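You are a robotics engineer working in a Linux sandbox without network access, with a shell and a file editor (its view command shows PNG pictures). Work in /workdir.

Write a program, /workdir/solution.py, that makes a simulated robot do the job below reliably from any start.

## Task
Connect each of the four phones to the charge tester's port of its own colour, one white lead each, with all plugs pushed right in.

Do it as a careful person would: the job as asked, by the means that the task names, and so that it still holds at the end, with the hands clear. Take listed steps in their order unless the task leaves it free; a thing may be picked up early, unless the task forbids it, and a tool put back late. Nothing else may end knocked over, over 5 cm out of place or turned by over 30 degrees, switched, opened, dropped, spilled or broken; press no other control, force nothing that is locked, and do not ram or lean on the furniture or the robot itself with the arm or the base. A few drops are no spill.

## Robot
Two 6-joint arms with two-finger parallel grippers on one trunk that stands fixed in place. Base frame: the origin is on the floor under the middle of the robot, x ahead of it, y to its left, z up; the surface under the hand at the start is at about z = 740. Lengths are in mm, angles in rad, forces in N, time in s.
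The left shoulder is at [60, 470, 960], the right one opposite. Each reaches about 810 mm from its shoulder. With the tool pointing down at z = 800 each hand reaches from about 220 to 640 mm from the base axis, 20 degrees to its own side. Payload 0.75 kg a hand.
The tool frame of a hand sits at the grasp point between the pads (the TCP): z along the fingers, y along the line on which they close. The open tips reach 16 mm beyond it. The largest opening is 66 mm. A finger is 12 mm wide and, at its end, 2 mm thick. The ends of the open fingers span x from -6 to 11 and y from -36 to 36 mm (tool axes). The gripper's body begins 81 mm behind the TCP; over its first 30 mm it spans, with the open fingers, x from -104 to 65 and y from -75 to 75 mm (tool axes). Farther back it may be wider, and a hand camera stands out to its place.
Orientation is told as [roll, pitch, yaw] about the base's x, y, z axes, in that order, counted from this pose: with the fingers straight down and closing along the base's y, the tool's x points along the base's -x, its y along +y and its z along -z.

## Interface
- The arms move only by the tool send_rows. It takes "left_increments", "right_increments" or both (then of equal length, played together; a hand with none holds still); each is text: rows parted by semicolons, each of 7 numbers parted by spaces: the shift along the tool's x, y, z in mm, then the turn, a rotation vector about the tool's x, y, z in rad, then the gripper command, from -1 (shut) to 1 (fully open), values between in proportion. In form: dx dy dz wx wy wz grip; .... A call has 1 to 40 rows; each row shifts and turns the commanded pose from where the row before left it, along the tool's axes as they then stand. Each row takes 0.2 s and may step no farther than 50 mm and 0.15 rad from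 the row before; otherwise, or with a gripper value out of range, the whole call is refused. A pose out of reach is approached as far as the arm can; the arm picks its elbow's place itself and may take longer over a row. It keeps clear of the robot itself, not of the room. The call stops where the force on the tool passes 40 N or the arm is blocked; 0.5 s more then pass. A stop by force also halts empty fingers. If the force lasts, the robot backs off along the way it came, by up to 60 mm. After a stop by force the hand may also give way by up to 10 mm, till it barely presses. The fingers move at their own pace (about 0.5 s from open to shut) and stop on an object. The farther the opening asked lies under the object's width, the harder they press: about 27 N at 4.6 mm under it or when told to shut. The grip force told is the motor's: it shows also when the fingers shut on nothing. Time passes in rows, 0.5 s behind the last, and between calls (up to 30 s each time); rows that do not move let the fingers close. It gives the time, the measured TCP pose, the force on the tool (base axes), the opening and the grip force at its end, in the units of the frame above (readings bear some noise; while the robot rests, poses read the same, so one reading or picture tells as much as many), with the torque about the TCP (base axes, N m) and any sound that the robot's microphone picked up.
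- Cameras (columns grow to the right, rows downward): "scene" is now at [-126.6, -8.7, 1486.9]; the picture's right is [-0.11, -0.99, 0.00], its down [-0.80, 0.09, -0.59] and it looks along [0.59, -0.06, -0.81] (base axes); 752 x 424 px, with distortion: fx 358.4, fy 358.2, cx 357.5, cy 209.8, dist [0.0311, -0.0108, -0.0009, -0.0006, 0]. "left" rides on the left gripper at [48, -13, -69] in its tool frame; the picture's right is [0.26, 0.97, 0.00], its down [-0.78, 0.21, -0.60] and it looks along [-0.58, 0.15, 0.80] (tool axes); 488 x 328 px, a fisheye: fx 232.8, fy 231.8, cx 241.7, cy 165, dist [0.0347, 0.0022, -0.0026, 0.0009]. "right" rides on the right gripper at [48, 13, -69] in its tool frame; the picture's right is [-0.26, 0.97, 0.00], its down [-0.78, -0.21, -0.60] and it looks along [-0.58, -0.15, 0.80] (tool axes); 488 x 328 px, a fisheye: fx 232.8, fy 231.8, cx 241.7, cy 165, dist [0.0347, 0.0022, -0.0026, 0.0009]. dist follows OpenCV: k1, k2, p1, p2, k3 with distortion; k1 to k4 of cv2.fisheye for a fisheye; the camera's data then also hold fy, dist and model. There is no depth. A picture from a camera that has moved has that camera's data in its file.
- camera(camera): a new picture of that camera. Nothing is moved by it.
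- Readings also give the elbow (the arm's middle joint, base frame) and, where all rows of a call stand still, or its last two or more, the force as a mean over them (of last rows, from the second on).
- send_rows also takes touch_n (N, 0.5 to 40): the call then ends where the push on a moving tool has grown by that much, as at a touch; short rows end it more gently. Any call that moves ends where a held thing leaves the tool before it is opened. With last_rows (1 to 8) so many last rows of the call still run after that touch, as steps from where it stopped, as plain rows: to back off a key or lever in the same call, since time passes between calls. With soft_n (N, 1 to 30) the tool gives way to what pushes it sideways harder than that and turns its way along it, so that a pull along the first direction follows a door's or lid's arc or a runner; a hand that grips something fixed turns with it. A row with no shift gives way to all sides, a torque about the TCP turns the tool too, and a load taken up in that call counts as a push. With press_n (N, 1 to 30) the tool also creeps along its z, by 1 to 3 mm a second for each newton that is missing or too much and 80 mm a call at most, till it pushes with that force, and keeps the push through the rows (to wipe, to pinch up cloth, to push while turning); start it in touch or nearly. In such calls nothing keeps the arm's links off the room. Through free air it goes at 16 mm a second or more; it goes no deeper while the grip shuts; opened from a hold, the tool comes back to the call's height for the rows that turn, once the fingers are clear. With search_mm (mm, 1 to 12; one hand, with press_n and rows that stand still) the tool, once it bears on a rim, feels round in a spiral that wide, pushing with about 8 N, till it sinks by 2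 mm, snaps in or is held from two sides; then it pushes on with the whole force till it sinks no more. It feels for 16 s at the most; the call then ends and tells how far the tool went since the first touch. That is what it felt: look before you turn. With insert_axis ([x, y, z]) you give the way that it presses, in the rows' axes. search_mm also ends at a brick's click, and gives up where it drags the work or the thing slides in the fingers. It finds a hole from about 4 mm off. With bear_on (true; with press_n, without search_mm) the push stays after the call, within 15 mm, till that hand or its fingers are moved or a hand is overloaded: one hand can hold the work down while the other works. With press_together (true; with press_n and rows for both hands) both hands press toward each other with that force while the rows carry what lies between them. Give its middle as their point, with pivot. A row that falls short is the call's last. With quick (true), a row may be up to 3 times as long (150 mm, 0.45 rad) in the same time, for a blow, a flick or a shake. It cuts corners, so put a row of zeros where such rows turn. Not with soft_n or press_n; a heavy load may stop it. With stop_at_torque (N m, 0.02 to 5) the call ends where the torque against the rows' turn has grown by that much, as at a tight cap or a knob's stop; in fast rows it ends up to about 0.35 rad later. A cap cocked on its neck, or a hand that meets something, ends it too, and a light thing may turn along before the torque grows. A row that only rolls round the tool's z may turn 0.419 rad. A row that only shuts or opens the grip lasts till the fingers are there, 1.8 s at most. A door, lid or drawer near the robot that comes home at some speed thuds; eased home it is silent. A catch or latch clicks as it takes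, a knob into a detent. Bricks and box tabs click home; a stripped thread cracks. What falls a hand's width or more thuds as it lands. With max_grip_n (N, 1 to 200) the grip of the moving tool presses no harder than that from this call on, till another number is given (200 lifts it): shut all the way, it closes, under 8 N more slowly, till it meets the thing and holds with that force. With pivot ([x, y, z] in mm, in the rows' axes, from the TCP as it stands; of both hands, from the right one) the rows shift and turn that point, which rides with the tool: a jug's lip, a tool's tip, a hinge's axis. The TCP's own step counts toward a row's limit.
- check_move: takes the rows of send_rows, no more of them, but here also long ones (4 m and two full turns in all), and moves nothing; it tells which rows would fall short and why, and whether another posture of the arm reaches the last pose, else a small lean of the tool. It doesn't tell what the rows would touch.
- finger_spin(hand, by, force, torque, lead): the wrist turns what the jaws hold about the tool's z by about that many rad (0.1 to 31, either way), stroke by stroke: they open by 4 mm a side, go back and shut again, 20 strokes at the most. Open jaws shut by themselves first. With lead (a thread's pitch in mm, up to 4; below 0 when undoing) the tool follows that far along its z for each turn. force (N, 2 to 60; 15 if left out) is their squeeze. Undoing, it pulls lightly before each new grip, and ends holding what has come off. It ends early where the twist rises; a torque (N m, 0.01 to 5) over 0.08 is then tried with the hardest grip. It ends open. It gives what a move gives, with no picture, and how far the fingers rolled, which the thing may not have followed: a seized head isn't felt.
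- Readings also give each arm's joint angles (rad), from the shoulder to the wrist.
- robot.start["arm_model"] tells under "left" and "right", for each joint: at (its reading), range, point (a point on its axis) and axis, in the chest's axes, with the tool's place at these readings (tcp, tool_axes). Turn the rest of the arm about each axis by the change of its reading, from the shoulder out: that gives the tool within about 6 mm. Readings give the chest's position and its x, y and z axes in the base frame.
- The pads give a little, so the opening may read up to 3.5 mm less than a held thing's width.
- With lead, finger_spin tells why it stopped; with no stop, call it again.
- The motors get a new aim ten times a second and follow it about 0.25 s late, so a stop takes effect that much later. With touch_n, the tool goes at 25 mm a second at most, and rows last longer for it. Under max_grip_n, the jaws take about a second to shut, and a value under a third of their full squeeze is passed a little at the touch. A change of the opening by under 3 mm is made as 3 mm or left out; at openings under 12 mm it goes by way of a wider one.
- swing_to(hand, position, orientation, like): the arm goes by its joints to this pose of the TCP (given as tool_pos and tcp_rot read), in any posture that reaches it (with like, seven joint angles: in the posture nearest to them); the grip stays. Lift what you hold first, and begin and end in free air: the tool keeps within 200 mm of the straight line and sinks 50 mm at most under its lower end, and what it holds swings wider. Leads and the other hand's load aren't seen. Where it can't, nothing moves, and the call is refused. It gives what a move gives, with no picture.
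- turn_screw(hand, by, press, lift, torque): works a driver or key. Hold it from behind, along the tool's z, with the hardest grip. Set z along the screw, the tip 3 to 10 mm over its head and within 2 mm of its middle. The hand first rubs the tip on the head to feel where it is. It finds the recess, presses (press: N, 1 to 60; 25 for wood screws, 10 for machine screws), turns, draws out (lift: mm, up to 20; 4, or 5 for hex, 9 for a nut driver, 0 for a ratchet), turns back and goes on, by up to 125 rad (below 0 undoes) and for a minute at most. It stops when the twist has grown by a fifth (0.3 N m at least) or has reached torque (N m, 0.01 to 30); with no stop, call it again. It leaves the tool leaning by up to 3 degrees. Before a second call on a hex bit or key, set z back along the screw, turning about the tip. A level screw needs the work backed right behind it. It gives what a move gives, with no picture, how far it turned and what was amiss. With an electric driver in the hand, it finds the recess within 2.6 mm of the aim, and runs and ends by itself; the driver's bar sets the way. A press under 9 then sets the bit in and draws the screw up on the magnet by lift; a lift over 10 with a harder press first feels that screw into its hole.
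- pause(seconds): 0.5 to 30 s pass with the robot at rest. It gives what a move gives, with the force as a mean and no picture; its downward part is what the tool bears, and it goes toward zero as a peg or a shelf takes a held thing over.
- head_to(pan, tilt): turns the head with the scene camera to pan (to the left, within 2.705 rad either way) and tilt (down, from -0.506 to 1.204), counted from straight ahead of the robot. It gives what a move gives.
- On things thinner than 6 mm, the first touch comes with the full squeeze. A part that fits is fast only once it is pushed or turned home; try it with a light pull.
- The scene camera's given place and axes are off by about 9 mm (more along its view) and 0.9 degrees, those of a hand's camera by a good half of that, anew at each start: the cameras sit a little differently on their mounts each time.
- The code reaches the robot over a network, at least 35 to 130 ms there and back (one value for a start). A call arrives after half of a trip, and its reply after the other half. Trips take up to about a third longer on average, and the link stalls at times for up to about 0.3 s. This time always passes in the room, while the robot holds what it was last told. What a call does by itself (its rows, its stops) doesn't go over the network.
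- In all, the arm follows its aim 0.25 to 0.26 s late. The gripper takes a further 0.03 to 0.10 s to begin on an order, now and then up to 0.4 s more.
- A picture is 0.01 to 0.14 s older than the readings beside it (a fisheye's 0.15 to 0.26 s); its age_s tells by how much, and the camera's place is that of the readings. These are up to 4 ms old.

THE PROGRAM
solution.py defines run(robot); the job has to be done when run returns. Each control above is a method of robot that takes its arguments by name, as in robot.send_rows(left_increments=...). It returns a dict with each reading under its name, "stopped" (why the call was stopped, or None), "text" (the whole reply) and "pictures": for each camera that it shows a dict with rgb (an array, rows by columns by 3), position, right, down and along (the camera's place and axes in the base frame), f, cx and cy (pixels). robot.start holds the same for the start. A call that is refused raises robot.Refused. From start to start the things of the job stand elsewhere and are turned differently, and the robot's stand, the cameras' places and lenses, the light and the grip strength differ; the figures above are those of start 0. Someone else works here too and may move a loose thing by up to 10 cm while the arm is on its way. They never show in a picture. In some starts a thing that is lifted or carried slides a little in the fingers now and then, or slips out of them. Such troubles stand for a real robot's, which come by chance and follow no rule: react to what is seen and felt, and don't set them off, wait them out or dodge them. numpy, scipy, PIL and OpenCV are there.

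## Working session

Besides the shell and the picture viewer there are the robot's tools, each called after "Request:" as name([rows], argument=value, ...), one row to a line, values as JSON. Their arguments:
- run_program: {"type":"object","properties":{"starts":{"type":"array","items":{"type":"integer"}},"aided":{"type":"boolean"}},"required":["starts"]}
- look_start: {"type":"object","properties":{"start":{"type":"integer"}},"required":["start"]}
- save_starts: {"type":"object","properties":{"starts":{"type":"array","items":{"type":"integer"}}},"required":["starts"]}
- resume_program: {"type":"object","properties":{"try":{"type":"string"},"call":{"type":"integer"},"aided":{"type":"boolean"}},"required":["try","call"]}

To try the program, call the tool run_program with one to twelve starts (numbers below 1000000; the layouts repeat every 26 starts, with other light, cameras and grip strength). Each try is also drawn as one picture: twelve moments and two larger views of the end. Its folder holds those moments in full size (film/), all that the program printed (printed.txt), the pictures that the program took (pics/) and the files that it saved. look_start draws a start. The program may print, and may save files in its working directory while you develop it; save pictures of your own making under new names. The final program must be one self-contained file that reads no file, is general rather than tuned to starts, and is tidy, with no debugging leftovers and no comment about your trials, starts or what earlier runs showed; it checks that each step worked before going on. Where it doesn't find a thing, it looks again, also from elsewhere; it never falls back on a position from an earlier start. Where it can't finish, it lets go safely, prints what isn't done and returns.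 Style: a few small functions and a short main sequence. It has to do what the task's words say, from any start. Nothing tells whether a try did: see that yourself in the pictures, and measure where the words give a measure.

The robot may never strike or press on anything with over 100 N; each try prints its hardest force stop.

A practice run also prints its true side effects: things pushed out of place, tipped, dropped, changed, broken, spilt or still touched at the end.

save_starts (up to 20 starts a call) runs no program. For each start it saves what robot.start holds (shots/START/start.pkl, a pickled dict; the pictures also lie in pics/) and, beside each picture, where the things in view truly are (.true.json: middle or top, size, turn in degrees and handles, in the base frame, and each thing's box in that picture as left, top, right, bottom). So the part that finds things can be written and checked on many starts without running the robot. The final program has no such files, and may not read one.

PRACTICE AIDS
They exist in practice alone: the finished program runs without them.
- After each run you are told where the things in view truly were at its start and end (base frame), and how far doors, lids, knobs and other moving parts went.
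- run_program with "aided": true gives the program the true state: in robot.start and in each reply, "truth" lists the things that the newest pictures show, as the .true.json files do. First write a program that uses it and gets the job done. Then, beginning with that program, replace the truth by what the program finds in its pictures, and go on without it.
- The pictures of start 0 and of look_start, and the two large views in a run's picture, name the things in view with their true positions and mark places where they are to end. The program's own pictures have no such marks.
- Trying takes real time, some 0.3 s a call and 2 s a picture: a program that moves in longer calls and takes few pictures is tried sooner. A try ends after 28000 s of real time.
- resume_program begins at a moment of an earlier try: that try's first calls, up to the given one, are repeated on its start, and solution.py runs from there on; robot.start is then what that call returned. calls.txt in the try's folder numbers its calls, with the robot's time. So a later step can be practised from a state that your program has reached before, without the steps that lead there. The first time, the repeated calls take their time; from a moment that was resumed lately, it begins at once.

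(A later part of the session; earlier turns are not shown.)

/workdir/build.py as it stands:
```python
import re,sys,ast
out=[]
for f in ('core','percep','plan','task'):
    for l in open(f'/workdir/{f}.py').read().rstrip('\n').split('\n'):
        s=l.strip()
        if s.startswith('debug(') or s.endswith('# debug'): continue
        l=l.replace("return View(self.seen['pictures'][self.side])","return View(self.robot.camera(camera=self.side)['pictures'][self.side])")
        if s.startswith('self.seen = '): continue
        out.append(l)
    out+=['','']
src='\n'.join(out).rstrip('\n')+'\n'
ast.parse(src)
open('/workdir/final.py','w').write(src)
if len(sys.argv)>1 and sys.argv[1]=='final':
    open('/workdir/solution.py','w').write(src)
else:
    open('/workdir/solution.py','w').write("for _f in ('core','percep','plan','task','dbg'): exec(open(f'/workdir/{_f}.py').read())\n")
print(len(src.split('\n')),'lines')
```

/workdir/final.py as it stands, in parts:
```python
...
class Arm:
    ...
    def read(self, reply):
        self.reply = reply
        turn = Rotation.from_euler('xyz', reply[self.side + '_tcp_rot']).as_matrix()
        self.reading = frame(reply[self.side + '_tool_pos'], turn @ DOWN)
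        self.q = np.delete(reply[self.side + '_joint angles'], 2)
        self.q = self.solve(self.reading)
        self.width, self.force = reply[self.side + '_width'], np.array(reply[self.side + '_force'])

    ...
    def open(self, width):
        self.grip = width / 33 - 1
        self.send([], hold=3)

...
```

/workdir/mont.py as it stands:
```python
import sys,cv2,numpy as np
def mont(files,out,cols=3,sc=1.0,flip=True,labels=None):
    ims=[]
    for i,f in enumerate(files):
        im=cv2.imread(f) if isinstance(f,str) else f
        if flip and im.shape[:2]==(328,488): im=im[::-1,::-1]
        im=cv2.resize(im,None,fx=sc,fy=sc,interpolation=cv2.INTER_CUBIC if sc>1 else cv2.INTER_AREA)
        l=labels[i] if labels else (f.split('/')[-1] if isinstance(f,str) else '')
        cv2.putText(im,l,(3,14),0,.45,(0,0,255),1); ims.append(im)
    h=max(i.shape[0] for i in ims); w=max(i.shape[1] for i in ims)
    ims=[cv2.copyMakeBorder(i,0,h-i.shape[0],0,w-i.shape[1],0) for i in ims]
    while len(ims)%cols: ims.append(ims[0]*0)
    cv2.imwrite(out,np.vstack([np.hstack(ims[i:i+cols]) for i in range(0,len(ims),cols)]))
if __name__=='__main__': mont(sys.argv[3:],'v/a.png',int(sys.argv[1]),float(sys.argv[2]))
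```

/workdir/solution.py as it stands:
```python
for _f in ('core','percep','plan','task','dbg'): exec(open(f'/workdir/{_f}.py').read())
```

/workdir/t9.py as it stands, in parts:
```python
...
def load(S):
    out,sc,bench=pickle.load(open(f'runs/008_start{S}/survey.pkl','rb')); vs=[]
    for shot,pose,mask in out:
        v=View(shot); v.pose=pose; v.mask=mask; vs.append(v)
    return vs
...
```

```bash
cd /workdir && cat plan.py task.py dbg.py
```

```text
# ---------------------------------------------------------------- what to do next

def clearance(points, course):
    """Level distance between a course and each group of points."""
    return norm(points[..., None, :2] - course[:, :2], axis=-1).min((-1, -2))


def enclosed(points, course):
    """Whether points lie between the bench and a course that begins and ends there."""
    x, y = points[..., :1], points[..., 1:2]
    return (np.diff(course[:, 1] < y) & (course[1:, 0] < x)).sum(-1) % 2 == 1


def bow(ports, colour):
    """The course that a lead takes once it is plugged in at both ends."""
    a, b = (ports[colour, kind][1, 3] for kind in PLUGS)
    angle = np.linspace(0, np.pi, 50)
    return np.c_[-153 * np.sin(angle), (a + b) / 2 + (a - b) / 2 * np.cos(angle), 0 * angle]


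def trapped(plug, port, course, margin):
    """Whether a plug lies under a plugged lead, or would have to be wound round it on the way to its port."""
    return clearance(plug.body, course) < margin or enclosed(plug.middle, course) > enclosed(carry(port, -30 * X), course)


def cables_round(plug, lead, leads):
    return np.vstack([other.course for other in leads if other is not lead] + [lead.course_from(plug)[24:]])


def awkward(plug, lead, leads):
    """Whether the fingers lack the room to take a plug."""
    yaw = abs(heading(plug.pose))
    return clearance(plug.body, cables_round(plug, lead, leads)) < 15 or yaw > 1.4 or plug.middle[0] > -25 - 45 * np.sin(yaw)


def choose_order(leads, ports, colours):
    """The unfinished leads, each with a colour, in the order that buries the fewest plugs."""
    todo, bows = [lead for lead in leads if lead.loose], {colour: bow(ports, colour) for colour in TESTER_PORTS}
    crowded = {lead: sum(awkward(plug, lead, leads) for plug in lead.loose) for lead in todo}

    def trouble(order):
        cost = 0.8 * crowded[order[0][0]]
        for rank, (lead, colour) in enumerate(order):
            if colour not in ([lead.colour] if lead.colour else colours):
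                return np.inf
            large, small = lead.plugs
            cost += 20 * rank * bool(lead.colour) + 5 * ((small.middle - large.middle)[1] * ports[colour, 'small'][1, 3] < 0)
            for plug in lead.loose:
                port = ports[colour, plug.kind]
                cost += (norm(plug.middle - port[:3, 3]) / 250) ** 2
                cost += sum(trapped(plug, port, bows[earlier], 30) for _, earlier in order[:rank])
        return cost
    return min((list(zip(order, choice)) for order in permutations(todo)
                for choice in permutations(TESTER_PORTS, len(todo))), key=trouble)


def in_the_way(order, leads, ports):
    """The plugs that have to be pulled clear before the first lead is connected, each with its rank in the order."""
    plugged, found = [lead.course for lead in leads if not lead.loose], []
    for rank, (lead, colour) in enumerate(order):
        for plug in lead.loose:
            port = ports[colour, plug.kind]
            if rank:
                found += [(rank, plug)] * int(trapped(plug, port, bow(ports, order[0][1]), 30))
            elif awkward(plug, lead, leads) or any(trapped(plug, port, course, 18) for course in plugged):
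                found.append((rank, plug))
    return found


def cable_grip(plug, lead, leads):
    """The nearest place behind a plug where the fingers can take its cable, and how far behind it that is."""
    course, others = lead.course_from(plug)[:32], cables_round(plug, lead, leads)
    cost = np.arange(len(course)) + 4 * np.maximum(17 - clearance(course[:, None], others), 0)
    cost += np.maximum(course[:, 0] + 65, 0) + np.maximum(-245 - course[:, 0], 0)
    cost += sum(20 * enclosed(course, other.course) for other in leads if not other.loose)
    k = 5 + cost[5:-1].argmin()
    way = course[k - 1] - course[k + 1]
    return level([*course[k, :2], 0], np.arctan2(way[1], way[0])), k - 5


def clear_place(plug, rank, order, leads, ports, near):
    """Where to take a plug's cable and where to lay it down: clear of all leads, and so near to the plug's port."""
    lead, colour = order[rank]
    grip, slack = cable_grip(plug, lead, leads)
    yaw, port = heading(plug.pose), ports[colour, plug.kind]
    goals = [level([x, y, 0], heading(grip) + np.clip(np.clip(yaw, -0.5, 0.5) - yaw, -0.8, 0.8))
             for x, y in patch(range(-245, -60, 10), range(-330, 331, 10))]
    bodies = np.array([carry(goal @ inv(grip), plug.body) for goal in goals])
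    middles, partner = bodies[:, 1], lead.partner(plug).middle
    shift, apart = carry(inv(plug.pose), middles) + 13 * X, norm(middles - partner, axis=1)
    outward = (middles - partner)[:, 1] * np.sign((port - ports[colour, lead.partner(plug).kind])[1, 3])
    faults = [24 - clearance(bodies, cables_round(plug, lead, leads)), 50 - outward, (apart - 200) / 2,
              middles[:, 0] + 65, -200 - middles[:, 0], abs(middles[:, 1]) - 325, -185 - (middles + partner)[:, 0] / 2,
              min(slack, 5) / 20 * (norm(shift, axis=1) + 1.2 * shift[:, 0]),
              (norm(middles[:, :2] - [-100, port[1, 3]], axis=1) - near) / 3]
    for course in [bow(ports, earlier) for _, earlier in order[:rank]] + [other.course for other in leads if not other.loose]:
        faults.append(40 - clearance(bodies, course) * np.where(enclosed(middles, course), -1, 1))
    best = np.argmin(norm(shift, axis=1) + 8 * np.maximum(faults, 0).sum(0))
    debug('clear_place', plug.middle[:2], '->', middles[best, :2], 'slack', slack, np.maximum(faults, 0)[:, best].round())
    return grip, goals[best]
# ---------------------------------------------------------------- the steps

class Stuck(Exception):
    """The job can't be taken any further."""


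def locate_bench(robot):
    """Looks for the tester and the phones, turning the head until they are seen."""
    for pan, tilt in ((0, 0.9), (0.3, 0.8), (-0.3, 0.8), (0, 0.7), (0, 1.0)):
        if found := find_bench(View(robot.camera(camera='scene')['pictures']['scene'])):
            return found
        robot.head_to(pan=pan, tilt=tilt)
    raise Stuck('the tester and the phones were not found')


def learn_errors(arm, bench, phones):
    """Lets an arm learn its errors by looking at the bench from several places."""
    def sees_bench(place, yaw, tilt):
        arm.move(leaning(place, yaw, tilt), hold=2, step=45)
        return arm.look(0.03).good

    side, middle = arm.sign, -bench[1, 3]
    views = [View(arm.robot.start['pictures'][arm.side]), arm.picture()]
    for x, y in ((-80, 110), (-130, 60), (-60, 170), (-150, 150)):
        arm.reset(bench, bench_outline(phones))
        arm.move(leaning([x, middle + side * y, 130], 0, 0.2), hold=2, step=45)
        views.append(arm.picture())
        if arm.calibrate(views) and arm.look(0.18).good:
            if sum([sees_bench([-50, side * 200, 70], 0, 0.3), sees_bench([-45, middle + side * 50, 55], 0, 0.5),
                    sees_bench([-150, side * 170, 90], -side * 0.4, 0.1)]) > 1:
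                return arm.park()
    raise Stuck(f'the {arm.side} camera does not find the tester')


def set_up(robot, arms):
    """Finds the bench; gives the pose of each port in its frame."""
    for arm in arms:
        arm.park()
    bench, phones = locate_bench(robot)
    for arm in arms:
        learn_errors(arm, bench, phones)
    return {(colour, kind): frame([0, y, z]) for colour in TESTER_PORTS
            for kind, y, z in (('large', TESTER_PORTS[colour], 32), ('small', phones[colour], 29))}


def make_room(arms, arm):
    for other in arms:
        if other is not arm:
            other.park()


def photograph_table(arms, offset):
    """Pictures from above that together show the whole table in front of the bench."""
    views, spots = [], [(-170, 280), (-100, 170), (-170, 60), (-170, -60), (-100, -170), (-170, -280)]
    for x, y in spots if arms[1].parked else spots[::-1]:
        options = [(arm, level([x + offset, y + offset, 0]) @ twist(-arm.sign * roll * np.eye(6)[3]) @ leaning(200 * Z, 0, -0.45))
                   for roll in (0.1, 0.2, 0.3, 0.4) for arm in arms]
        arm, hand = max(options, key=lambda option: min(option[0].ease(option[1]), 0.28))
        make_room(arms, arm)
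        arm.grip = 1.0
        arm.move(hand, hold=2, step=45, turn=0.14)
        view = arm.look()
        views.append(view := view if view.good else arm.look(0.05))
        view.mask, view.white = cv2.dilate(view.mask, np.ones((7, 7))), whiteness(view)
    return views


def survey(arms, ports):
    """The leads as they lie now and the colours that are still free; looks again from elsewhere if one is missed."""
    for offset in (0, 35, -35):
        views = photograph_table(arms, offset)
        seated = seated_plugs(views, ports)
        leads = find_leads(views, seated)
        SURVEY(arms, views, leads, seated, ports)  # debug
        if len(leads) == 4 and all(lead.doubt < 20 for lead in leads):
            break
    return leads, [colour for colour in TESTER_PORTS if all(plug.colour != colour for plug in seated)]


def grip_pose(pose, tilt, above=0.0):
    """Where the hand takes a plug that lies on the table or sits in a port, or stands that much above it."""
    x, y, z = carry(pose, -13 * X)
    return leaning([x, y, above + (z if z > 20 else 4)], heading(pose), tilt)


def choose_arm(arms, poses_at, tilts, least=0.0):
    """The arm and the tilt with which some poses, above all the last, are reached with the most ease; else None."""
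    def worth(arm, tilt):
        *first, last = map(arm.ease, poses_at(tilt))
        return min(0.25, last, *np.multiply(first, 2.5)) - 0.05 * abs(tilt - 0.3)
    for value, tilt, k in sorted(((worth(arm, tilt), tilt, k) for k, arm in enumerate(arms) for tilt in tilts), reverse=True):
        if value > least:
            make_room(arms, arms[k])
            debug('grip', arms[k].side, round(tilt, 2), round(value, 2), np.array([arms[k].ease(p) for p in poses_at(tilt)]))
            if arms[k].can_reach(poses_at(tilt)):
                return arms[k], tilt
    return None, None


def let_go(arm, width):
    arm.open(width + 12)
    arm.move(frame([-3, 0, 15]) @ arm.hand(), frame([-20, 0, 110]) @ arm.hand())


def pull_clear(arms, grip, goal):
    """Takes a cable at grip and lays it down at goal."""
    def at(pose, tilt, above):
        return leaning([*pose[:2, 3], above], heading(pose) + np.pi * (grip[0, 0] + goal[0, 0] < 0), tilt)
    arm, tilt = choose_arm(arms, lambda tilt: (at(grip, tilt, 1), at(goal, tilt, 1)), (0.2, 0.1, 0, -0.1, -0.2, 0.3))
    if arm is None:
        return
    arm.grip = 18 / 33 - 1
    arm.move(at(grip, tilt, 100), step=45, turn=0.14)
    arm.move(at(grip, tilt, 30), hold=2, step=20)
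    view = arm.look()
    overlay(view, 'cable')  # debug
    for above in (11, 0.8):
        arm.steer(at(grip, tilt, above), step=5, hold=1)
        arm.settle(at(grip, tilt, above), 1.5, tries=2)
    arm.open(0)
    debug('cable width', arm.width, arm.force)
    if 0.5 < arm.width < 7:
        arm.move(at(grip, tilt, 12), at(goal, tilt, 16), at(goal, tilt, 5), hold=1, step=10)
        overlay(arm.look(), 'laid')  # debug
    let_go(arm, 6)


def pick_up(arm, plug, tilt):
    """Closes the fingers on a plug; tells whether they hold it."""
    arm.grip = (plug.width + 14) / 33 - 1
    arm.move(grip_pose(plug.pose, tilt, 100), step=45, turn=0.14)
    arm.move(grip_pose(plug.pose, tilt, 26), hold=2, step=20)
    for above, within in ((11, 3), (0.5, 1.5)):
        plug.search(view := arm.look())
        share = plug.refit(view, [1, 1, 0.5, 0.01, 0.01, 0.02])
        SHOW(view, 'pick', arm, plug)  # debug
        if share < 0.35:
            return False
        arm.steer(grip_pose(plug.pose, tilt, above), step=5, hold=1)
        arm.settle(grip_pose(plug.pose, tilt, above), within, tries=3)
    arm.open(0)
    debug('closed', arm.width, plug.width)
    plug.held = inv(arm.hand()) @ plug.pose
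    plug.held[1, 3] = 0
    return holds(arm, plug)


def holds(arm, plug):
    return abs(arm.width + 1.15 - plug.width) < 1.0


def check_grip(arm, plug, slide):
    """Looks how the plug now sits between the fingers; tells whether that is about as before."""
    view = arm.look()
    plug.pose = arm.hand() @ plug.held
    share = plug.refit(view, slide * np.array([1, 0.2, 0.7, 0.003, 0.04, 0.005]))
    SHOW(view, 'held', arm, plug)  # debug
    plug.held = inv(arm.hand()) @ plug.pose
    return share > 0.38


def press(arm, plug, patient=False):
    """Pushes straight ahead with a growing force while the plug advances; tells whether it snapped home."""
    aim, start, base, depths = arm.solve(arm.command), arm.hand(), arm.q, [0]
    for force in (5, 10, 15, 19, 23, 26, 29, 31, 31):
        relaxed = aim + arm.joints_for(frame(depths[-1] * X) @ start) - base
        moved = arm.send([arm.forward(relaxed + force * arm.forward(arm.q)[1][0] / STIFFNESS)[0]], step=2)
        snapped, way = 'snap' in arm.reply['text'], carry(arm.hand(), PAD) - carry(start, PAD)
        debug('PUSH', force, way, arm.force, snapped, arm.reply['stopped'])
        depths.append(way[0])
        stalled = not patient and force == 19 and depths[-1] - depths[-3] < 0.8
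        astray = way[0] > plug.shell + 4 or norm(way[1:]) > 3.5 or not holds(arm, plug)
        if snapped or stalled or astray or not moved or norm(arm.force) > 33:
            break
    if moved:
        arm.send([arm.forward(relaxed)[0]], hold=1)
    return snapped


def push_in(arm, plug, port):
    """Carries the held plug to the port and pushes it home; tells whether it is."""
    def at(depth, above=0):
        return port @ frame([depth - plug.shell, 0, above]) @ inv(plug.held)

    def tip():
        return carry(plug.held, plug.shell * X)

    def miss():
        return carry(arm.hand(), tip()) - port[:3, 3]

    check_grip(arm, plug, 1.0)
    arm.move(frame([-8, 0, 50]) @ arm.hand(), step=20)
    for attempt in range(3):
        arm.move(at(-42, 28), at(-22), hold=1, step=15)
        if not holds(arm, plug) or not check_grip(arm, plug, 1.5) and attempt:
            return False
        arm.steer(at(-13), tip())
        arm.steer(at(-7.5), tip(), hold=1)
        check_grip(arm, plug, 0.5)
        TRUTH(arm, plug)  # debug
        for depth in (-4, -1.5, 1):
            before = miss()  # debug
            arm.steer(frame(0.3 * miss() * [0, 1, 1]) @ at(depth), tip(), step=2)
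        for _ in range(3):
            if norm(miss()[1:]) > 1:
                debug('AGAIN', miss())
                arm.steer(at(0.3), tip(), step=2)
        first = miss()  # debug
        snapped = press(arm, plug)
        debug('ENTER', plug.kind, before, first, miss(), 0, arm.force, snapped)
        if snapped:
            return True
        arm.move(at(-15, 8), step=8)
    return False


def connect(arm, tilt, plug, port):
    """Takes a loose plug to a port; if it does not go in, lays it back where it was."""
    if pick_up(arm, plug, tilt):
        source = arm.hand()
        if not push_in(arm, plug, port) and holds(arm, plug):
            arm.move(frame([-15, 0, 25]) @ arm.hand(), frame(45 * Z) @ source, frame(10 * Z) @ source, step=15)
            arm.settle(frame(3 * Z) @ source, 2, tries=2)
    let_go(arm, plug.width)


def make_sure(arms, kind, port):
    """Looks closely at a plug in its port and presses it home if it stands out; tells whether it is right in."""
    arm, tilt = choose_arm(arms, lambda tilt: [grip_pose(port, tilt)], TILTS)
    for attempt in range(3 if arm else 0):
        arm.grip = 1.0
        arm.move(frame(12 * X) @ grip_pose(port, tilt, 40), hold=2, step=30)
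        plug = Plug(kind, port, [3, 0.5, 0.5, 0.02, 0.05, 0.06])
        share = plug.refit(view := arm.look())
        SHOW(view, 'seat', arm, plug)  # debug
        debug('SEAT', plug.pose[:3, 3] - port[:3, 3], round(share, 2))
        TRUTH(arm, plug)  # debug
        if plug.pose[0, 3] > -1.2 or attempt == 2:
            return share > 0.3 and plug.pose[0, 3] > -1.2
        if pick_up(arm, plug, tilt):
            press(arm, plug, patient=True)
        let_go(arm, plug.width)


def advance(arms, leads, ports, colours, moves):
    """Pulls a plug clear or connects one, given the moves made since a plug last went in; tells which it did."""
    order = choose_order(leads, ports, colours)
    lead, colour = order[0]
    plugs = sorted(lead.loose, key=lambda plug: abs(norm(ports[colour, plug.kind][:3, 3] - lead.partner(plug).middle) - 140))
    plug = plugs[moves.count('connect') // 2 % len(plugs)]
    port, blocking = ports[colour, plug.kind], in_the_way(order, leads, ports)
    debug('=== order', [c for _, c in order], 'blocking', [(r, p.kind) for r, p in blocking], 'next', colour, plug.kind, moves, 'pic', NPIC[0] + 1)
    may_pull = moves[-4:] != ['pull'] * 4
    if blocking and may_pull:
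        rank, plug = blocking[len(moves) % len(blocking)]
        pull_clear(arms, *clear_place(plug, rank, order, leads, ports, near=220))
        return 'pull'
    arm, tilt = choose_arm(arms, lambda tilt: (grip_pose(plug.pose, tilt), grip_pose(port, tilt)), TILTS, 0.1 * may_pull)
    if arm is None or moves[-2:] == ['connect'] * 2:
        pull_clear(arms, *clear_place(plug, 0, order, leads, ports, near=40))
        return 'pull'
    connect(arm, tilt, plug, port)
    return 'connect'


def connect_all(arms, ports):
    """Works through the leads, looking anew before each move; gives the leads as they lie in the end."""
    moves, most = [], 0
    while True:
        leads, colours = survey(arms, ports)
        seated = sum(2 - len(lead.loose) for lead in leads)
        if seated > most:
            moves, most = [], seated
        if len(moves) > 15 or not any(lead.loose for lead in leads):
            return leads
        moves.append(advance(arms, leads, ports, colours, moves))


def run(robot):
    arms, good = [Arm(robot, side) for side in ('left', 'right')], []
    try:
        ports = set_up(robot, arms)
        joined = [lead.colour for lead in connect_all(arms, ports) if not lead.loose and lead.doubt < 20]
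        good = [(colour, kind) for (colour, kind), port in sorted(ports.items(), key=lambda item: item[1][1, 3])
                if colour in joined and make_sure(arms, kind, port)]
    except (Stuck, robot.Refused) as reason:
        print('Stopped early:', reason)
    for arm in arms:
        arm.park()
    missing = [colour for colour in TESTER_PORTS if any((colour, kind) not in good for kind in PLUGS)]
    print('Not connected: ' + ', '.join(missing) if missing else 'All four phones are connected.')
import pickle
np.set_printoptions(precision=2, suppress=True, linewidth=170)
LOG=open('dbg.txt','w')
def debug(*a): print(*a,file=LOG,flush=True)
NPIC=[0]
def overlay(view,name,*things,s=2,mask=True):
    im=cv2.resize(view.shot['rgb'][...,::-1],None,fx=s,fy=s,interpolation=cv2.INTER_CUBIC)
    m=getattr(view,'mask',None)
    for k,(pose,outline) in enumerate(things):
        e,uv,n=lay(view,inv(view.pose)@pose,outline,m if k==0 else None)
        for u in uv: cv2.circle(im,tuple(int(x) for x in ((u+.5)*s-.5)*16),12,((255,0,255),(0,0,255),(0,255,0))[min(k,2)],-1,cv2.LINE_AA,4)
    if m is not None and mask:
        for c in cv2.findContours(m,cv2.RETR_LIST,cv2.CHAIN_APPROX_NONE)[0]: cv2.polylines(im,[c*s+s//2],True,(0,120,120))
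    NPIC[0]+=1
    cv2.imwrite(f'o{NPIC[0]:03d}_{name}.jpg',im[::-1,::-1] if view.fisheye else im,[1,92])
def origin(arm):
    s=arm.state; return np.array([478 if s[0]<503 else 528,round((s[1]-25)/50)*50+25,740])
def TRUTH(arm,plug):
    th=[t for t in arm.seen.get('truth',[]) if t['name']==plug.kind+' plug']
    if not th: return
    c=carry(plug.pose,-(12 if plug.kind=='large' else 13)*X); t=min(th,key=lambda t:norm(t['centre']-origin(arm)-c))
    debug('TRUE',arm.side,plug.kind,c-(t['centre']-origin(arm)),round(np.degrees(heading(plug.pose))-t['yaw']-90,1),'pitch',round(np.degrees(untwist(plug.pose)[4]),1),t.get('tilt'),t.get('foot_top_z'))
PORTLOG=[];ALT=[];MARGIN=[]
NS=[0]
def SHOW(view,name,arm,plug):
    th=[t for t in arm.seen.get('truth',[]) if t['name']==plug.kind+' plug']; t=None
    if th:
        t=dict(min(th,key=lambda t:norm(t['centre']-origin(arm)-plug.middle))); t['c']=t['centre']-origin(arm)
    pickle.dump(dict(shot=view.shot,pose=view.pose,mask=view.mask,kind=plug.kind,plug=plug.pose,hand=arm.hand(),name=name,truth=t,side=arm.side,width=arm.width),open(f'c{NPIC[0]+1:03d}.pkl','wb'))
    overlay(view,name,(np.eye(4),arm.bench),(plug.pose,plug_outline(plug.kind,(inv(plug.pose)@view.pose)[:3,3])))
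def SURVEY(arms,views,leads,seated,ports):
    T=[]
    if 'truth' in arms[0].seen:
        th=[t for t in arms[0].robot.camera(camera='scene')['truth'] if 'plug' in t['name']]; o=origin(arms[0])
        T=[(t['name'].split()[0],level(np.array(t['centre'])-o,np.radians(t['yaw']+90))@frame((12 if 'large' in t['name'] else 13)*X)) for t in th]
    L=[(l.colour,l.course,l.trace,[(p.kind,p.pose,p.doubt,p.colour) for p in l.plugs]) for l in leads]
    pickle.dump(([(v.shot,v.pose,v.mask) for v in views],T,L,ports),open(f'survey{NS[0]:02d}.pkl','wb'))
    debug('SURVEY',NS[0],len(seated),[(l.colour,int(l.trace),int(l.doubt),[p.middle[:2].astype(int).tolist() for p in l.loose]) for l in leads]); NS[0]+=1

import os,sys
_st=re.search(r'start(\d+)',os.getcwd()); _st=int(_st[1]) if _st else 0
if 1000<=_st<2000:
    _rng=np.random.default_rng(_st); _move=Arm.move; _n=[0]
    def _m(self,*hands,**o):
        if sys._getframe(1).f_code.co_name=='push_in' and len(hands)==2 and _rng.random()<.5 and _n[0]<6:
            _n[0]+=1; t=_rng.uniform(.1,1.6); a,b=(self.hand(),hands[0]) if t<1 else hands; t%=1; w=gap(a,b)
            _move(self,frame(a[:3,3]+t*w[:3],twist(t*w)[:3,:3]@a[:3,:3]),**o); self.open(20); debug('DROP',carry(self.hand(),PAD)); _move(self,frame(15*Z)@self.hand()); self.open(0)
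        return _move(self,*hands,**o)
    Arm.move=_m
```

```bash
cd /workdir && cat > t42.py <<'E'
import pickle,glob,numpy as np,cv2,os
for f in ('core',): exec(open(f'/workdir/{f}.py').read())
def debug(*a): pass
rows=[]
for d in sorted(glob.glob('shots/*'),key=lambda s:int(s.split('/')[1])):
    s=pickle.load(open(d+'/start.pkl','rb'))
    for side in ('left','right','scene'):
        rgb=s['pictures'][side]['rgb'].astype(float)
        m=(rgb[...,1]>rgb[...,0]+25)&(rgb[...,2]>rgb[...,0]+25)&(abs(rgb[...,1]-rgb[...,2])<35)
        med=np.median(rgb[m],0) if m.sum()>500 else np.zeros(3)
        g=cv2.cvtColor(s['pictures'][side]['rgb'],cv2.COLOR_RGB2GRAY).astype(np.float32)
        hp=g-cv2.GaussianBlur(g,(0,0),1.5)
        noise=1.48*np.median(abs(hp[m])) if m.sum()>500 else 0
        rows.append((int(d.split('/')[1]),side,med,(rgb.min(-1)>250).mean(),noise,m.mean()))
np.set_printoptions(precision=0,suppress=True)
for side in ('hand','scene'):
    R=[r for r in rows if (r[1]=='scene')==(side=='scene')]
    R.sort(key=lambda r:r[2][1])
    print(side,np.percentile([r[2][1] for r in R],[0,5,25,50,75,95,100]))
    for r in R[:7]+R[-12:]: print(r[0],r[1],r[2],round(r[3],3),round(r[4],1),round(r[5],2))
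    R.sort(key=lambda r:r[4]); print('noise',[(r[0],r[1],round(r[4],1)) for r in R[-6:]])
E
python t42.py
```

```text
hand [131. 142. 159. 171. 185. 198. 243.]
7 left [ 80. 131. 127.] 0.0 1.9 0.3
2025 left [ 78. 131. 125.] 0.0 2.0 0.3
0 left [ 74. 132. 131.] 0.0 1.0 0.37
2038 left [ 77. 134. 135.] 0.0 2.1 0.32
2003 right [ 76. 136. 136.] 0.0 1.5 0.31
2004 right [ 84. 138. 141.] 0.0 1.3 0.24
17 right [ 81. 139. 138.] 0.0 0.9 0.27
2006 right [118. 196. 196.] 0.095 2.3 0.32
2008 left [122. 196. 190.] 0.022 2.0 0.25
1 left [121. 198. 194.] 0.082 1.0 0.39
22 left [121. 199. 195.] 0.019 1.5 0.34
25 right [123. 199. 199.] 0.048 1.0 0.29
2046 right [120. 200. 193.] 0.013 2.1 0.33
2055 right [119. 200. 211.] 0.079 2.0 0.32
23 right [129. 203. 195.] 0.029 2.4 0.29
2054 left [126. 204. 205.] 0.108 1.6 0.31
2030 right [133. 210. 206.] 0.09 1.7 0.24
19 right [132. 223. 235.] 0.08 1.7 0.28
1009 left [150. 243. 237.] 0.145 1.3 0.4
noise [(14, 'left', np.float32(2.6)), (2042, 'right', np.float32(2.6)), (2050, 'left', np.float32(2.6)), (2056, 'right', np.float32(2.7)), (2029, 'right', np.float32(2.7)), (2050, 'right', np.float32(2.8))]
scene [115. 130. 146. 156. 170. 189. 206.]
9 scene [ 67. 115. 117.] 0.0 1.2 0.07
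17 scene [ 78. 127. 126.] 0.0 2.1 0.06
23 scene [ 80. 129. 135.] 0.0 1.7 0.08
2018 scene [ 74. 129. 129.] 0.0 2.6 0.08
2034 scene [ 76. 130. 129.] 0.0 2.9 0.09
8 scene [ 78. 131. 132.] 0.0 1.6 0.06
2039 scene [ 78. 131. 132.] 0.01 1.3 0.07
3 scene [104. 181. 174.] 0.007 1.6 0.14
12 scene [119. 181. 160.] 0.009 1.0 0.17
18 scene [109. 182. 178.] 0.047 1.9 0.08
21 scene [107. 182. 171.] 0.0 1.7 0.12
2031 scene [111. 184. 171.] 0.025 1.2 0.14
2022 scene [118. 186. 164.] 0.013 1.0 0.16
38 scene [121. 187. 172.] 0.025 1.5 0.14
2021 scene [112. 190. 179.] 0.013 2.2 0.11
2044 scene [119. 196. 175.] 0.009 1.8 0.16
24 scene [118. 197. 183.] 0.007 1.4 0.14
2048 scene [112. 201. 206.] 0.0 1.5 0.43
2058 scene [125. 206. 191.] 0.006 1.1 0.2
noise [(2032, 'scene', np.float32(2.8)), (2013, 'scene', np.float32(2.9)), (2034, 'scene', np.float32(2.9)), (2014, 'scene', np.float32(3.0)), (2046, 'scene', np.float32(3.2)), (2028, 'scene', np.float32(3.5))]
```

```bash
cd /workdir && python build.py final && cat lg.sh sm.py crop.py sv.py t40.py t41.py
```

```text
1041 lines
#!/bin/bash
grep -E "^===|^ENTER|^closed|^cable|^TRUE|^SHORT|^SWING|^SEAT" runs/$1/dbg.txt | sed -E 's/=== order //; s/blocking //; s/'"'"'//g; s/  +/ /g' | cut -c1-130 | sed -n "${2:-1},${3:-60}p"
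import sys,glob,re
for d in sorted(sum((glob.glob(f'runs/{r}_start*' if '_' not in r else f'runs/{r}') for r in sys.argv[1:]),[])):
    out=[]
    for l in open(d+'/dbg.txt'):
        if l.startswith('==='):
            m=re.search(r'next (\w)\w* (\w).* pic (\d+)',l); out.append(f' {m[1]}{m[2].upper()}@{m[3]}:')
        elif l.startswith('clear_place'): out.append('pull')
        elif l.startswith('cable width'): out.append(f'({l.split()[2]})')
        elif l.startswith('closed'): out.append('c' if abs(float(l.split()[1])+1.15-float(l.split()[2]))<1 else f'c({l.split()[1]})')
        elif l.startswith('ENTER'): out.append('+' if 'True' in l else '-')
        elif l.startswith('SHORT'): out.append('!F' if 'force' in l else '!S')
        elif l.startswith('SWING'): out.append('!W')
        elif l.startswith('DROP'): out.append('D')
        elif l.startswith('ROLL'): out.append('R')
        elif l.startswith('SEAT'):
            v=float(re.search(r'\[\s*(\S+)',l)[1]); out.append(f' seat{v:.1f}' if v<-.6 else '')
    print(d[5:],''.join(out)[:900])
import sys,glob,cv2
from mont import mont
D=sys.argv[1]; cols=int(sys.argv[2]); mode=sys.argv[3]; fs=[glob.glob(f'{D}/o{int(i):03d}_*')[0] for i in sys.argv[4:]]
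ims=[cv2.imread(f) for f in fs]
if mode=='c': ims=[i[240:560,290:690] for i in ims]; sc=1.1
else: sc=float(mode)
mont(ims,'v/a.png',cols,sc,labels=[f.split('/')[-1] for f in fs])
from t23 import *
ims=[];lab=[]; cols=int(sys.argv[1]); y0,y1=map(int,sys.argv[2].split(','))
for a in sys.argv[3:]:
    D,ks=a.split(':')
    for k in ks.split(','):
        vs,T,L,ports=loads('runs/'+D,int(k)); im=np.ascontiguousarray(ortho(vs)[...,::-1].astype(np.uint8))
        for l,c in zip(L,COL):
            cv2.polylines(im,[px(l[1])],False,c)
            for kind,pose,*_ in l[3]: box(im,pose,16 if kind=='large' else 12,c)
        ims.append(im[:,420-y0:420-y1]); lab.append(D[4:]+' '+k)
mont(ims,'v/a.png',cols,min(1.0,1680/cols/(y0-y1)),labels=lab)
from t31 import *
import json,re,time
from PIL import Image
def shot(f):
    s=json.load(open(f+'.json')); s['rgb']=np.array(Image.open(f+'.png').convert('RGB')); return s
def setup(run,side):
    class R: start=pickle.load(open('shots/0/start.pkl','rb'))
    a=Arm(R,side); fs=sorted(f[:-4] for f in glob.glob(f'{run}/pics/*_{side}.png'))[:4]
    S=[shot(f) for f in fs]
    l=[l for l in open(run+'/dbg.txt') if l.startswith('bench')][0]; b=np.array(re.findall(r'\[([^\]]*)\]',l)[-1].split(),float); ph=eval(re.search(r'\{.*\}',l)[0])
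    a.reset(level(b[:3],b[5]),bench_outline(ph))
    a.q=a.solve(a.rest); a.reading=View(S[3]).pose@inv(a.mount); a.q=a.seen_at=a.solve(a.reading); a.width=66
    a.calibrate([View(s) for s in S[:3]]); a.picture=lambda: View(S[3])
    return a,b
def debug(*a): pass
if __name__=='__main__':
    a,b=setup('runs/020_start38','left'); v=a.picture(); v.pose=a.hand()@a.mount; NPIC[0]=0; os.chdir('/tmp')
    overlay(v,'x',(np.eye(4),a.bench)); v=a.look(0.18); overlay(v,'x',(np.eye(4),a.bench)); os.chdir('/workdir')
    mont([cv2.imread(f'/tmp/o00{k}_x.jpg') for k in (1,2)],'v/a.png',2,0.85); print(b,untwist(a.mount))
from t40 import *
import t31,copy
rng=np.random.default_rng(0); res=[]; F=t31.__dict__['fit']; log=[]
def fit2(*a,**k):
    r=F(*a,**k); log.append(r[2]); return r
t31.__dict__['fit']=fit2
for run in sorted(glob.glob('runs/016_*')+glob.glob('runs/020_*')):
    for side in ('left','right'):
        a0,b=setup(run,side)
        for k in range(4):
            a=copy.copy(a0); a.spread=a0.spread.copy(); a.state=a0.state+np.r_[rng.uniform(-20,20,2),rng.uniform(-8,8),rng.uniform(-.03,.03),np.zeros(12)]
            log.clear(); t=time.time(); g=a.look(0.18).good; res.append((g,len(log),log[0],max(log),time.time()-t))
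res=np.array(res); print(len(res),'good',res[:,0].sum(),'first try',(res[:,2]>.65).sum(),'time',res[:,4].mean()); print(res[res[:,1]>1])
```

Request:
run_program(starts=[3000,3001], aided=false)

```text
start 3000: the program ran to its end; ended at 472 s after 410 calls; force stops 0; side effects: none; picture: runs/026_start3000/film.png
truly, at the start (base frame, mm): charging lead middle [350.0, 93.0, 742.0]; small plug middle [437.0, 161.0, 744.0], turned -78.0 degrees; large plug middle [458.0, 63.0, 744.0], turned -79.0 degrees; charging lead middle [312.0, 68.0, 743.0]; small plug middle [412.0, 115.0, 744.0], turned -94.0 degrees; large plug middle [410.0, 12.0, 744.0], turned -89.0 degrees; charging lead middle [298.0, -64.0, 742.0]; small plug middle [374.0, -146.0, 744.0], turned -119.0 degrees; large plug middle [404.0, -65.0, 744.0], turned -117.0 degrees; charging lead middle [341.0, -346.0, 742.0]; small plug middle [457.0, -345.0, 744.0], turned -58.0 degrees; large plug middle [405.0, -260.0, 744.0], turned -58.0 degrees; green phone middle [596.0, 128.0, 769.0], turned -90.0 degrees; red phone middle [596.0, 220.0, 769.0], turned -90.0 degrees
truly, at the end (base frame, mm): charging lead middle [423.0, 130.0, 755.0]; small plug middle [515.0, 221.0, 769.0], turned -90.0 degrees; large plug middle [516.0, 44.0, 772.0], turned -90.0 degrees; charging lead middle [423.0, 41.0, 755.0]; small plug middle [515.0, 129.0, 769.0], turned -90.0 degrees; large plug middle [516.0, -48.0, 772.0], turned -91.0 degrees; charging lead middle [423.0, -91.0, 755.0]; small plug middle [515.0, -179.0, 769.0], turned -90.0 degrees; large plug middle [516.0, -2.0, 772.0], turned -90.0 degrees; charging lead middle [423.0, -176.0, 755.0]; small plug middle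 [514.0, -271.0, 769.0], turned -90.0 degrees; large plug middle [516.0, -94.0, 772.0], turned -90.0 degrees; coin motor middle [376.0, -417.0, 753.0], turned -90.0 degrees; grilled earpiece middle [376.0, -459.0, 753.0], turned -90.0 degrees; phone main board middle [458.0, -435.0, 753.0], turned -90.0 degrees; headphone module middle [376.0, -501.0, 753.0], turned -90.0 degrees
All four phones are connected.

start 3001: the program ran to its end; ended at 605 s after 496 calls; force stops 0; side effects: none; picture: runs/026_start3001/film.png
truly, at the start (base frame, mm): charging lead middle [286.0, 101.0, 742.0]; small plug middle [390.0, 138.0, 744.0], turned -97.0 degrees; large plug middle [379.0, 38.0, 744.0], turned -97.0 degrees; charging lead middle [379.0, 75.0, 743.0]; small plug middle [474.0, 139.0, 744.0], turned -87.0 degrees; large plug middle [481.0, 39.0, 744.0], turned -87.0 degrees; charging lead middle [300.0, -103.0, 742.0]; small plug middle [408.0, -128.0, 744.0], turned -76.0 degrees; large plug middle [385.0, -31.0, 744.0], turned -76.0 degrees; charging lead middle [318.0, -302.0, 742.0]; small plug middle [425.0, -331.0, 744.0], turned -79.0 degrees; large plug middle [407.0, -233.0, 744.0], turned -79.0 degrees; red phone middle [596.0, 220.0, 769.0], turned -90.0 degrees; green phone middle [596.0, 128.0, 769.0], turned -90.0 degrees; yellow phone middle [596.0, -178.0, 769.0], turned -90.0 degrees; blue phone middle [596.0, -270.0, 769.0], turned -90.0 degrees
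truly, at the end (base frame, mm): charging lead middle [423.0, 41.0, 757.0]; small plug middle [515.0, 129.0, 769.0], turned -90.0 degrees; large plug middle [516.0, -48.0, 772.0], turned -90.0 degrees; charging lead middle [423.0, 126.0, 754.0]; small plug middle [515.0, 220.0, 768.0], turned -90.0 degrees; large plug middle [516.0, 44.0, 772.0], turned -90.0 degrees; charging lead middle [423.0, -90.0, 754.0]; small plug middle [515.0, -178.0, 769.0], turned -90.0 degrees; large plug middle [516.0, -2.0, 772.0], turned -90.0 degrees; charging lead middle [423.0, -183.0, 755.0]; small plug middle [515.0, -270.0, 769.0], turned -90.0 degrees; large plug middle [516.0, -94.0, 772.0], turned -90.0 degrees; coin motor middle [376.0, -417.0, 753.0], turned -90.0 degrees; grilled earpiece middle [376.0, -459.0, 753.0], turned -90.0 degrees; phone main board middle [458.0, -435.0, 753.0], turned -90.0 degrees; headphone module middle [376.0, -501.0, 753.0], turned -90.0 degrees
All four phones are connected.
```

View /workdir/runs/026_start3000/film.png

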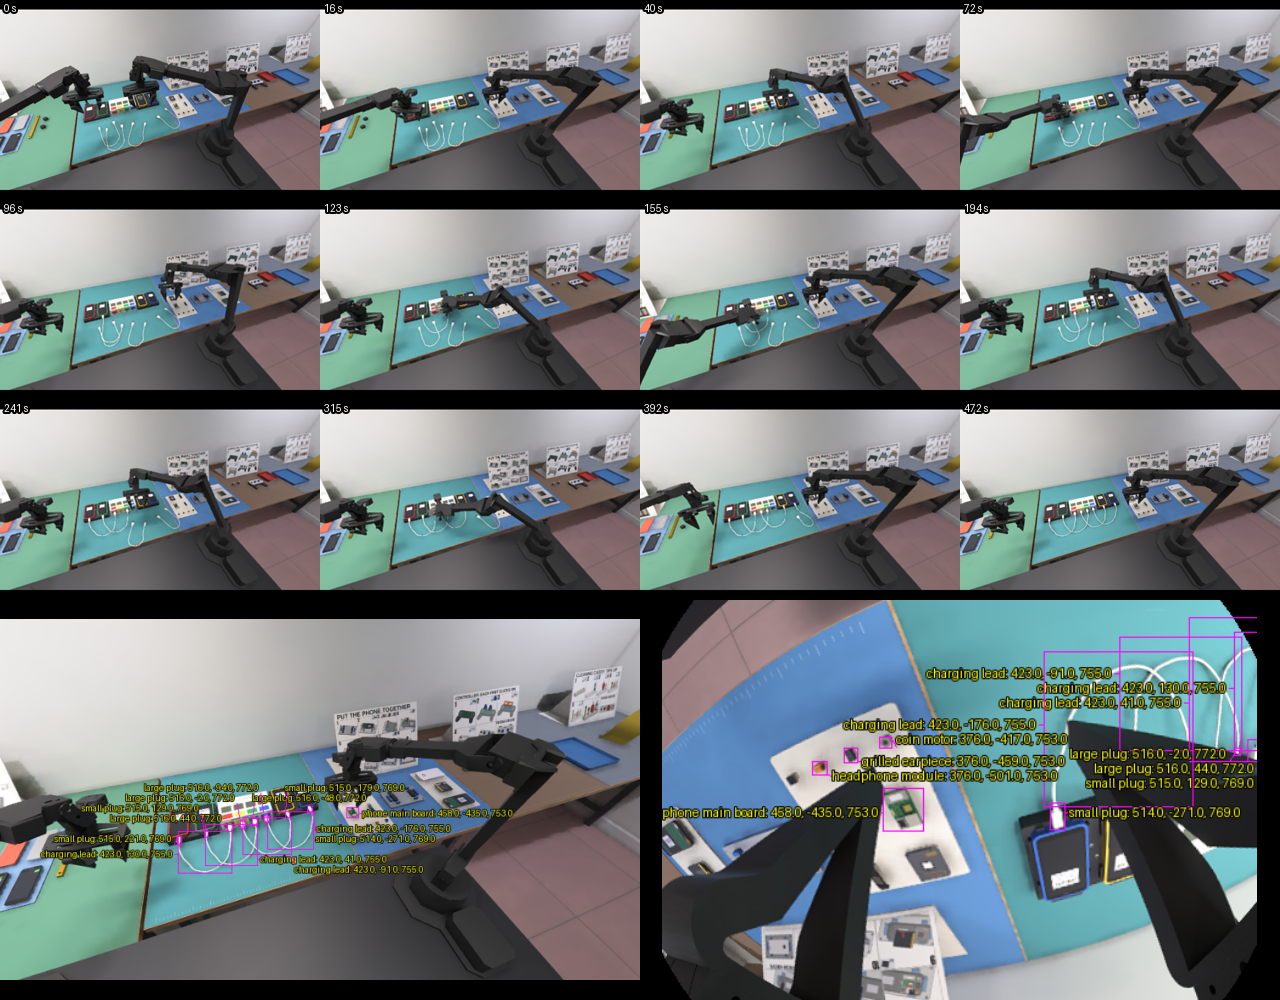

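```bash
cd /workdir && cp solution.py fallback1.py && python sm.py 022_start1006 && tail -n 70 runs/022_start1006/dbg.txt | grep -vE "^steer|look" | cut -c1-200; grep -nE "^SURVEY" runs/022_start1006/dbg.txt | cut -c1-220 | tail -n 12
```

```text
022_start1006  rS@1:cD rS@4:cD rL@7:pull(2.8) rL@9:c+ rS@14:cD rS@17:cD rS@20:pull(2.5) rS@22:cD rS@25:pull(2.8) rS@27:c+ gL@32:pull(1.7) rS@34:pull(2.5) rS@36:cD rS@39:c+ gL@44:pull(2.8) gL@46:c+ gS@51:c+ yS@56:c+ yL@61:c+ bS@66:c+ bL@71:pull!F(3.9) bL@73:c+
refit large 0.97 [-0.04 -0.18  0.19  0.05  0.46 -0.08] [ -65.02 -195.57    3.93    0.08    1.58  -25.21]
closed 14.8 16
refit large 0.75 [ 0.36  0.09 -0.05  0.01  0.29 -0.19] [ -64.29 -194.81    3.92    0.16    1.86  -25.39]
refit large 0.64 [-0.05  0.03  0.04 -0.04  0.24  0.04] [-32.87 -70.19  35.83  -0.22   0.05  -0.22]
refit large 0.55 [-0.13  0.01  0.01  0.02 -0.56  0.04] [-16.92 -67.73  32.06   0.23  -0.44  -0.03]
TRUE right large [ 1.08  0.28 -0.03] -0.0 pitch -0.4 92 [767.0, 777.0]
PUSH 5 [ 2.1  -0.86 -1.05] [-7.1 -4.4  2.8] False None
PUSH 10 [ 3.33 -1.01 -0.84] [-14.3  -9.2   2.7] False None
PUSH 15 [ 5.32 -0.94 -0.98] [-17.2  -3.7   0.3] False None
PUSH 19 [ 9.14 -1.43 -0.91] [-15.4  -3.1  -0.2] True None
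ENTER large [-1.7  -0.29  0.15] [0.45 0.35 0.39] [ 9.48 -0.34 -0.13] 0 [ 1.6 -0.7 -0.1] True
SURVEY 22 8 [('red', 4, 4, []), ('yellow', 1, 1, []), ('green', 1, 1, []), ('blue', 1, 1, [])]
grip right 0.29 0.25 [0.34]
refit small 0.77 [ 0.39 -0.27 -0.02  0.34  1.   -0.51] [   0.39 -245.27   28.98    0.34    1.     -0.51]
SEAT [ 0.39 -0.27 -0.02] 0.77
TRUE right small [ 0.39 -0.15  0.21] -0.5 pitch 1.0 90 [764.0, 773.0]
grip right 0.29 0.25 [0.26]
refit small 0.78 [ 0.29 -0.24 -0.1   0.01  0.67 -0.42] [   0.29 -153.24   28.9     0.01    0.67   -0.42]
SEAT [ 0.29 -0.24 -0.1 ] 0.78
TRUE right small [ 0.29 -0.15  0.05] -0.4 pitch 0.7 90 [765.0, 773.0]
grip left 0.61 0.15 [0.16]
refit large 0.78 [-0.42 -0.28  0.01  0.33  0.49  2.06] [ -0.42 -69.28  32.01   0.33   0.49   2.06]
SEAT [-0.42 -0.28  0.01] 0.78
TRUE left large [0.59 0.29 0.12] 0.1 pitch 0.5 89 [767.0, 778.0]
grip left 0.45 0.24 [0.25]
refit large 0.78 [-0.48  0.42  0.12 -0.53  1.66 -1.04] [ -0.48 -22.58  32.12  -0.53   1.66  -1.04]
SEAT [-0.48  0.42  0.12] 0.78
TRUE left large [ 0.52 -0.36  0.47] -0.1 pitch 1.7 89 [767.0, 777.0]
grip left 0.29 0.25 [0.27]
refit large 0.51 [ 0.2   0.31  0.03 -0.04  0.37 -0.34] [ 0.2  23.31 32.03 -0.04  0.37 -0.34]
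SEAT [0.2  0.31 0.03] 0.51
TRUE left large [0.2  0.38 0.11] -0.3 pitch 0.4 89 [767.0, 777.0]
grip left 0.29 0.25 [0.32]
refit large 0.03 [ 0.79  0.05  0.03  0.    0.22 -0.85] [ 0.79 69.05 32.03  0.    0.22 -0.85]
SEAT [0.79 0.05 0.03] 0.03
TRUE left large [ 2.79 -2.77  0.07] 11.1 pitch 0.2 91 [767.0, 777.0]
grip left 0.29 0.25 [0.33]
refit small 0.78 [ 0.35  0.32 -0.01 -0.05  0.63 -0.14] [  0.35 153.32  28.99  -0.05   0.63  -0.14]
SEAT [ 0.35  0.32 -0.01] 0.78
TRUE left small [0.35 0.35 0.13] -0.1 pitch 0.6 90 [765.0, 773.0]
grip left 0.29 0.25 [0.29]
refit small 0.77 [ 0.4   0.37 -0.06 -0.18  0.92  0.27] [  0.4  245.37  28.94  -0.18   0.92   0.27]
SEAT [ 0.4   0.37 -0.06] 0.77
TRUE left small [0.4  0.31 0.15] 0.3 pitch 0.9 90 [765.0, 773.0]
254:SURVEY 11 1 [(None, 2, 0, [[-96, 26], [-179, 215]]), (None, 2, 1, [[-62, -239], [-99, -332]]), (None, 2, 1, [[-56, -59], [-55, -159]]), ('red', 5, 6, [[-247, 313]])]
271:SURVEY 12 1 [(None, 2, 0, [[-96, 26], [-176, 217]]), (None, 2, 1, [[-62, -239], [-99, -333]]), (None, 2, 2, [[-56, -60], [-55, -159]]), ('red', 6, 6, [[-133, 223]])]
292:SURVEY 13 1 [(None, 2, 0, [[-96, 26], [-177, 217]]), (None, 2, 1, [[-56, -59], [-55, -159]]), (None, 2, 2, [[-62, -239], [-99, -332]]), ('red', 5, 5, [[-69, 244]])]
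328:SURVEY 14 2 [('red', 5, 5, []), (None, 1, 0, [[-96, 26], [-175, 216]]), (None, 2, 1, [[-56, -60], [-55, -159]]), (None, 2, 2, [[-62, -239], [-99, -332]])]
345:SURVEY 15 2 [('red', 4, 4, []), (None, 1, 1, [[-97, 37], [-175, 217]]), (None, 2, 1, [[-62, -239], [-99, -332]]), (None, 2, 1, [[-56, -60], [-55, -159]])]
380:SURVEY 16 3 [('red', 5, 5, []), ('green', 0, 1, [[-168, 208]]), (None, 2, 2, [[-62, -239], [-99, -332]]), (None, 2, 2, [[-56, -60], [-55, -159]])]
413:SURVEY 17 4 [('red', 4, 4, []), ('green', 1, 1, []), (None, 2, 2, [[-56, -60], [-55, -159]]), (None, 2, 2, [[-62, -240], [-99, -332]])]
446:SURVEY 18 5 [('red', 4, 4, []), ('green', 1, 1, []), ('yellow', 2, 1, [[-56, -59]]), (None, 2, 2, [[-62, -240], [-99, -333]])]
483:SURVEY 19 6 [('red', 4, 4, []), ('yellow', 1, 1, []), ('green', 1, 1, []), (None, 2, 2, [[-62, -240], [-99, -333]])]
517:SURVEY 20 7 [('red', 4, 4, []), ('yellow', 1, 1, []), ('green', 1, 1, []), ('blue', 3, 4, [[-61, -238]])]
535:SURVEY 21 7 [('red', 5, 5, []), ('yellow', 1, 1, []), ('green', 1, 1, []), ('blue', 3, 3, [[-75, -190]])]
569:SURVEY 22 8 [('red', 4, 4, []), ('yellow', 1, 1, []), ('green', 1, 1, []), ('blue', 1, 1, [])]
```

```bash
cd /workdir && ls runs/022_start1006 | grep seat; grep -E "^SURVEY" runs/022_start1006/dbg.txt | cut -c1-200 | head -12; python sv.py 4 340,-60 022_start1006:4,7,8,9,10,11,12,14; cp v/a.png v/b.png; python crop.py runs/022_start1006 2 0.7 83 84
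```

```text
o078_seat.jpg
o079_seat.jpg
o080_seat.jpg
o081_seat.jpg
o082_seat.jpg
o083_seat.jpg
o084_seat.jpg
o085_seat.jpg
SURVEY 0 0 [(None, 2, 0, [[-96, 26], [-41, 110]]), (None, 2, 1, [[-62, -240], [-100, -332]]), (None, 2, 1, [[-56, -60], [-55, -159]]), (None, 2, 3, [[-83, 187], [-51, 282]])]
SURVEY 1 0 [(None, 2, 0, [[-96, 26], [-42, 110]]), (None, 2, 1, [[-83, 187], [-59, 250]]), (None, 2, 1, [[-56, -59], [-55, -159]]), (None, 2, 2, [[-62, -240], [-100, -333]])]
SURVEY 2 0 [(None, 2, 0, [[-83, 187], [-61, 249]]), (None, 2, 1, [[-56, -59], [-55, -159]]), (None, 2, 1, [[-62, -239], [-99, -333]]), (None, 2, 1, [[-96, 26], [-42, 110]])]
SURVEY 3 0 [(None, 1, 0, [[-89, 110], [-59, 248]]), (None, 2, 0, [[-96, 26], [-42, 110]]), (None, 2, 1, [[-62, -239], [-99, -332]]), (None, 2, 2, [[-56, -59], [-55, -159]])]
SURVEY 4 1 [(None, 2, -1, [[-96, 26], [-41, 110]]), ('red', 1, 0, [[-57, 244]]), (None, 2, 1, [[-56, -60], [-55, -159]]), (None, 2, 2, [[-62, -239], [-99, -332]])]
SURVEY 5 1 [(None, 2, 0, [[-96, 26], [-41, 110]]), ('red', 1, 0, [[-56, 248]]), (None, 2, 1, [[-56, -60], [-55, -159]]), (None, 2, 2, [[-62, -239], [-100, -333]])]
SURVEY 6 1 [(None, 2, 0, [[-96, 26], [-42, 110]]), ('red', 1, 0, [[-53, 247]]), (None, 2, 2, [[-62, -239], [-99, -332]]), (None, 2, 2, [[-56, -59], [-55, -159]])]
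SURVEY 7 1 [(None, 2, 0, [[-97, 26], [-41, 110]]), ('red', 1, 0, [[-67, 247]]), (None, 2, 1, [[-56, -60], [-55, -159]]), (None, 2, 1, [[-62, -239], [-99, -332]])]
SURVEY 8 1 [(None, 2, 0, [[-96, 26], [-42, 110]]), ('red', 1, 0, [[-44, 239]]), (None, 2, 1, [[-56, -60], [-55, -159]]), (None, 2, 2, [[-62, -239], [-99, -333]])]
SURVEY 9 1 [(None, 2, 0, [[-96, 26], [-41, 110]]), ('red', 1, 0, [[-69, 238]]), (None, 2, 1, [[-56, -60], [-55, -159]]), (None, 2, 2, [[-62, -239], [-99, -332]])]
SURVEY 10 2 [('red', 1, 1, []), (None, 2, 0, [[-97, 26], [-41, 110]]), (None, 2, 1, [[-56, -60], [-55, -159]]), (None, 2, 2, [[-62, -239], [-99, -332]])]
SURVEY 11 1 [(None, 2, 0, [[-96, 26], [-179, 215]]), (None, 2, 1, [[-62, -239], [-99, -332]]), (None, 2, 1, [[-56, -59], [-55, -159]]), ('red', 5, 6, [[-247, 313]])]
```

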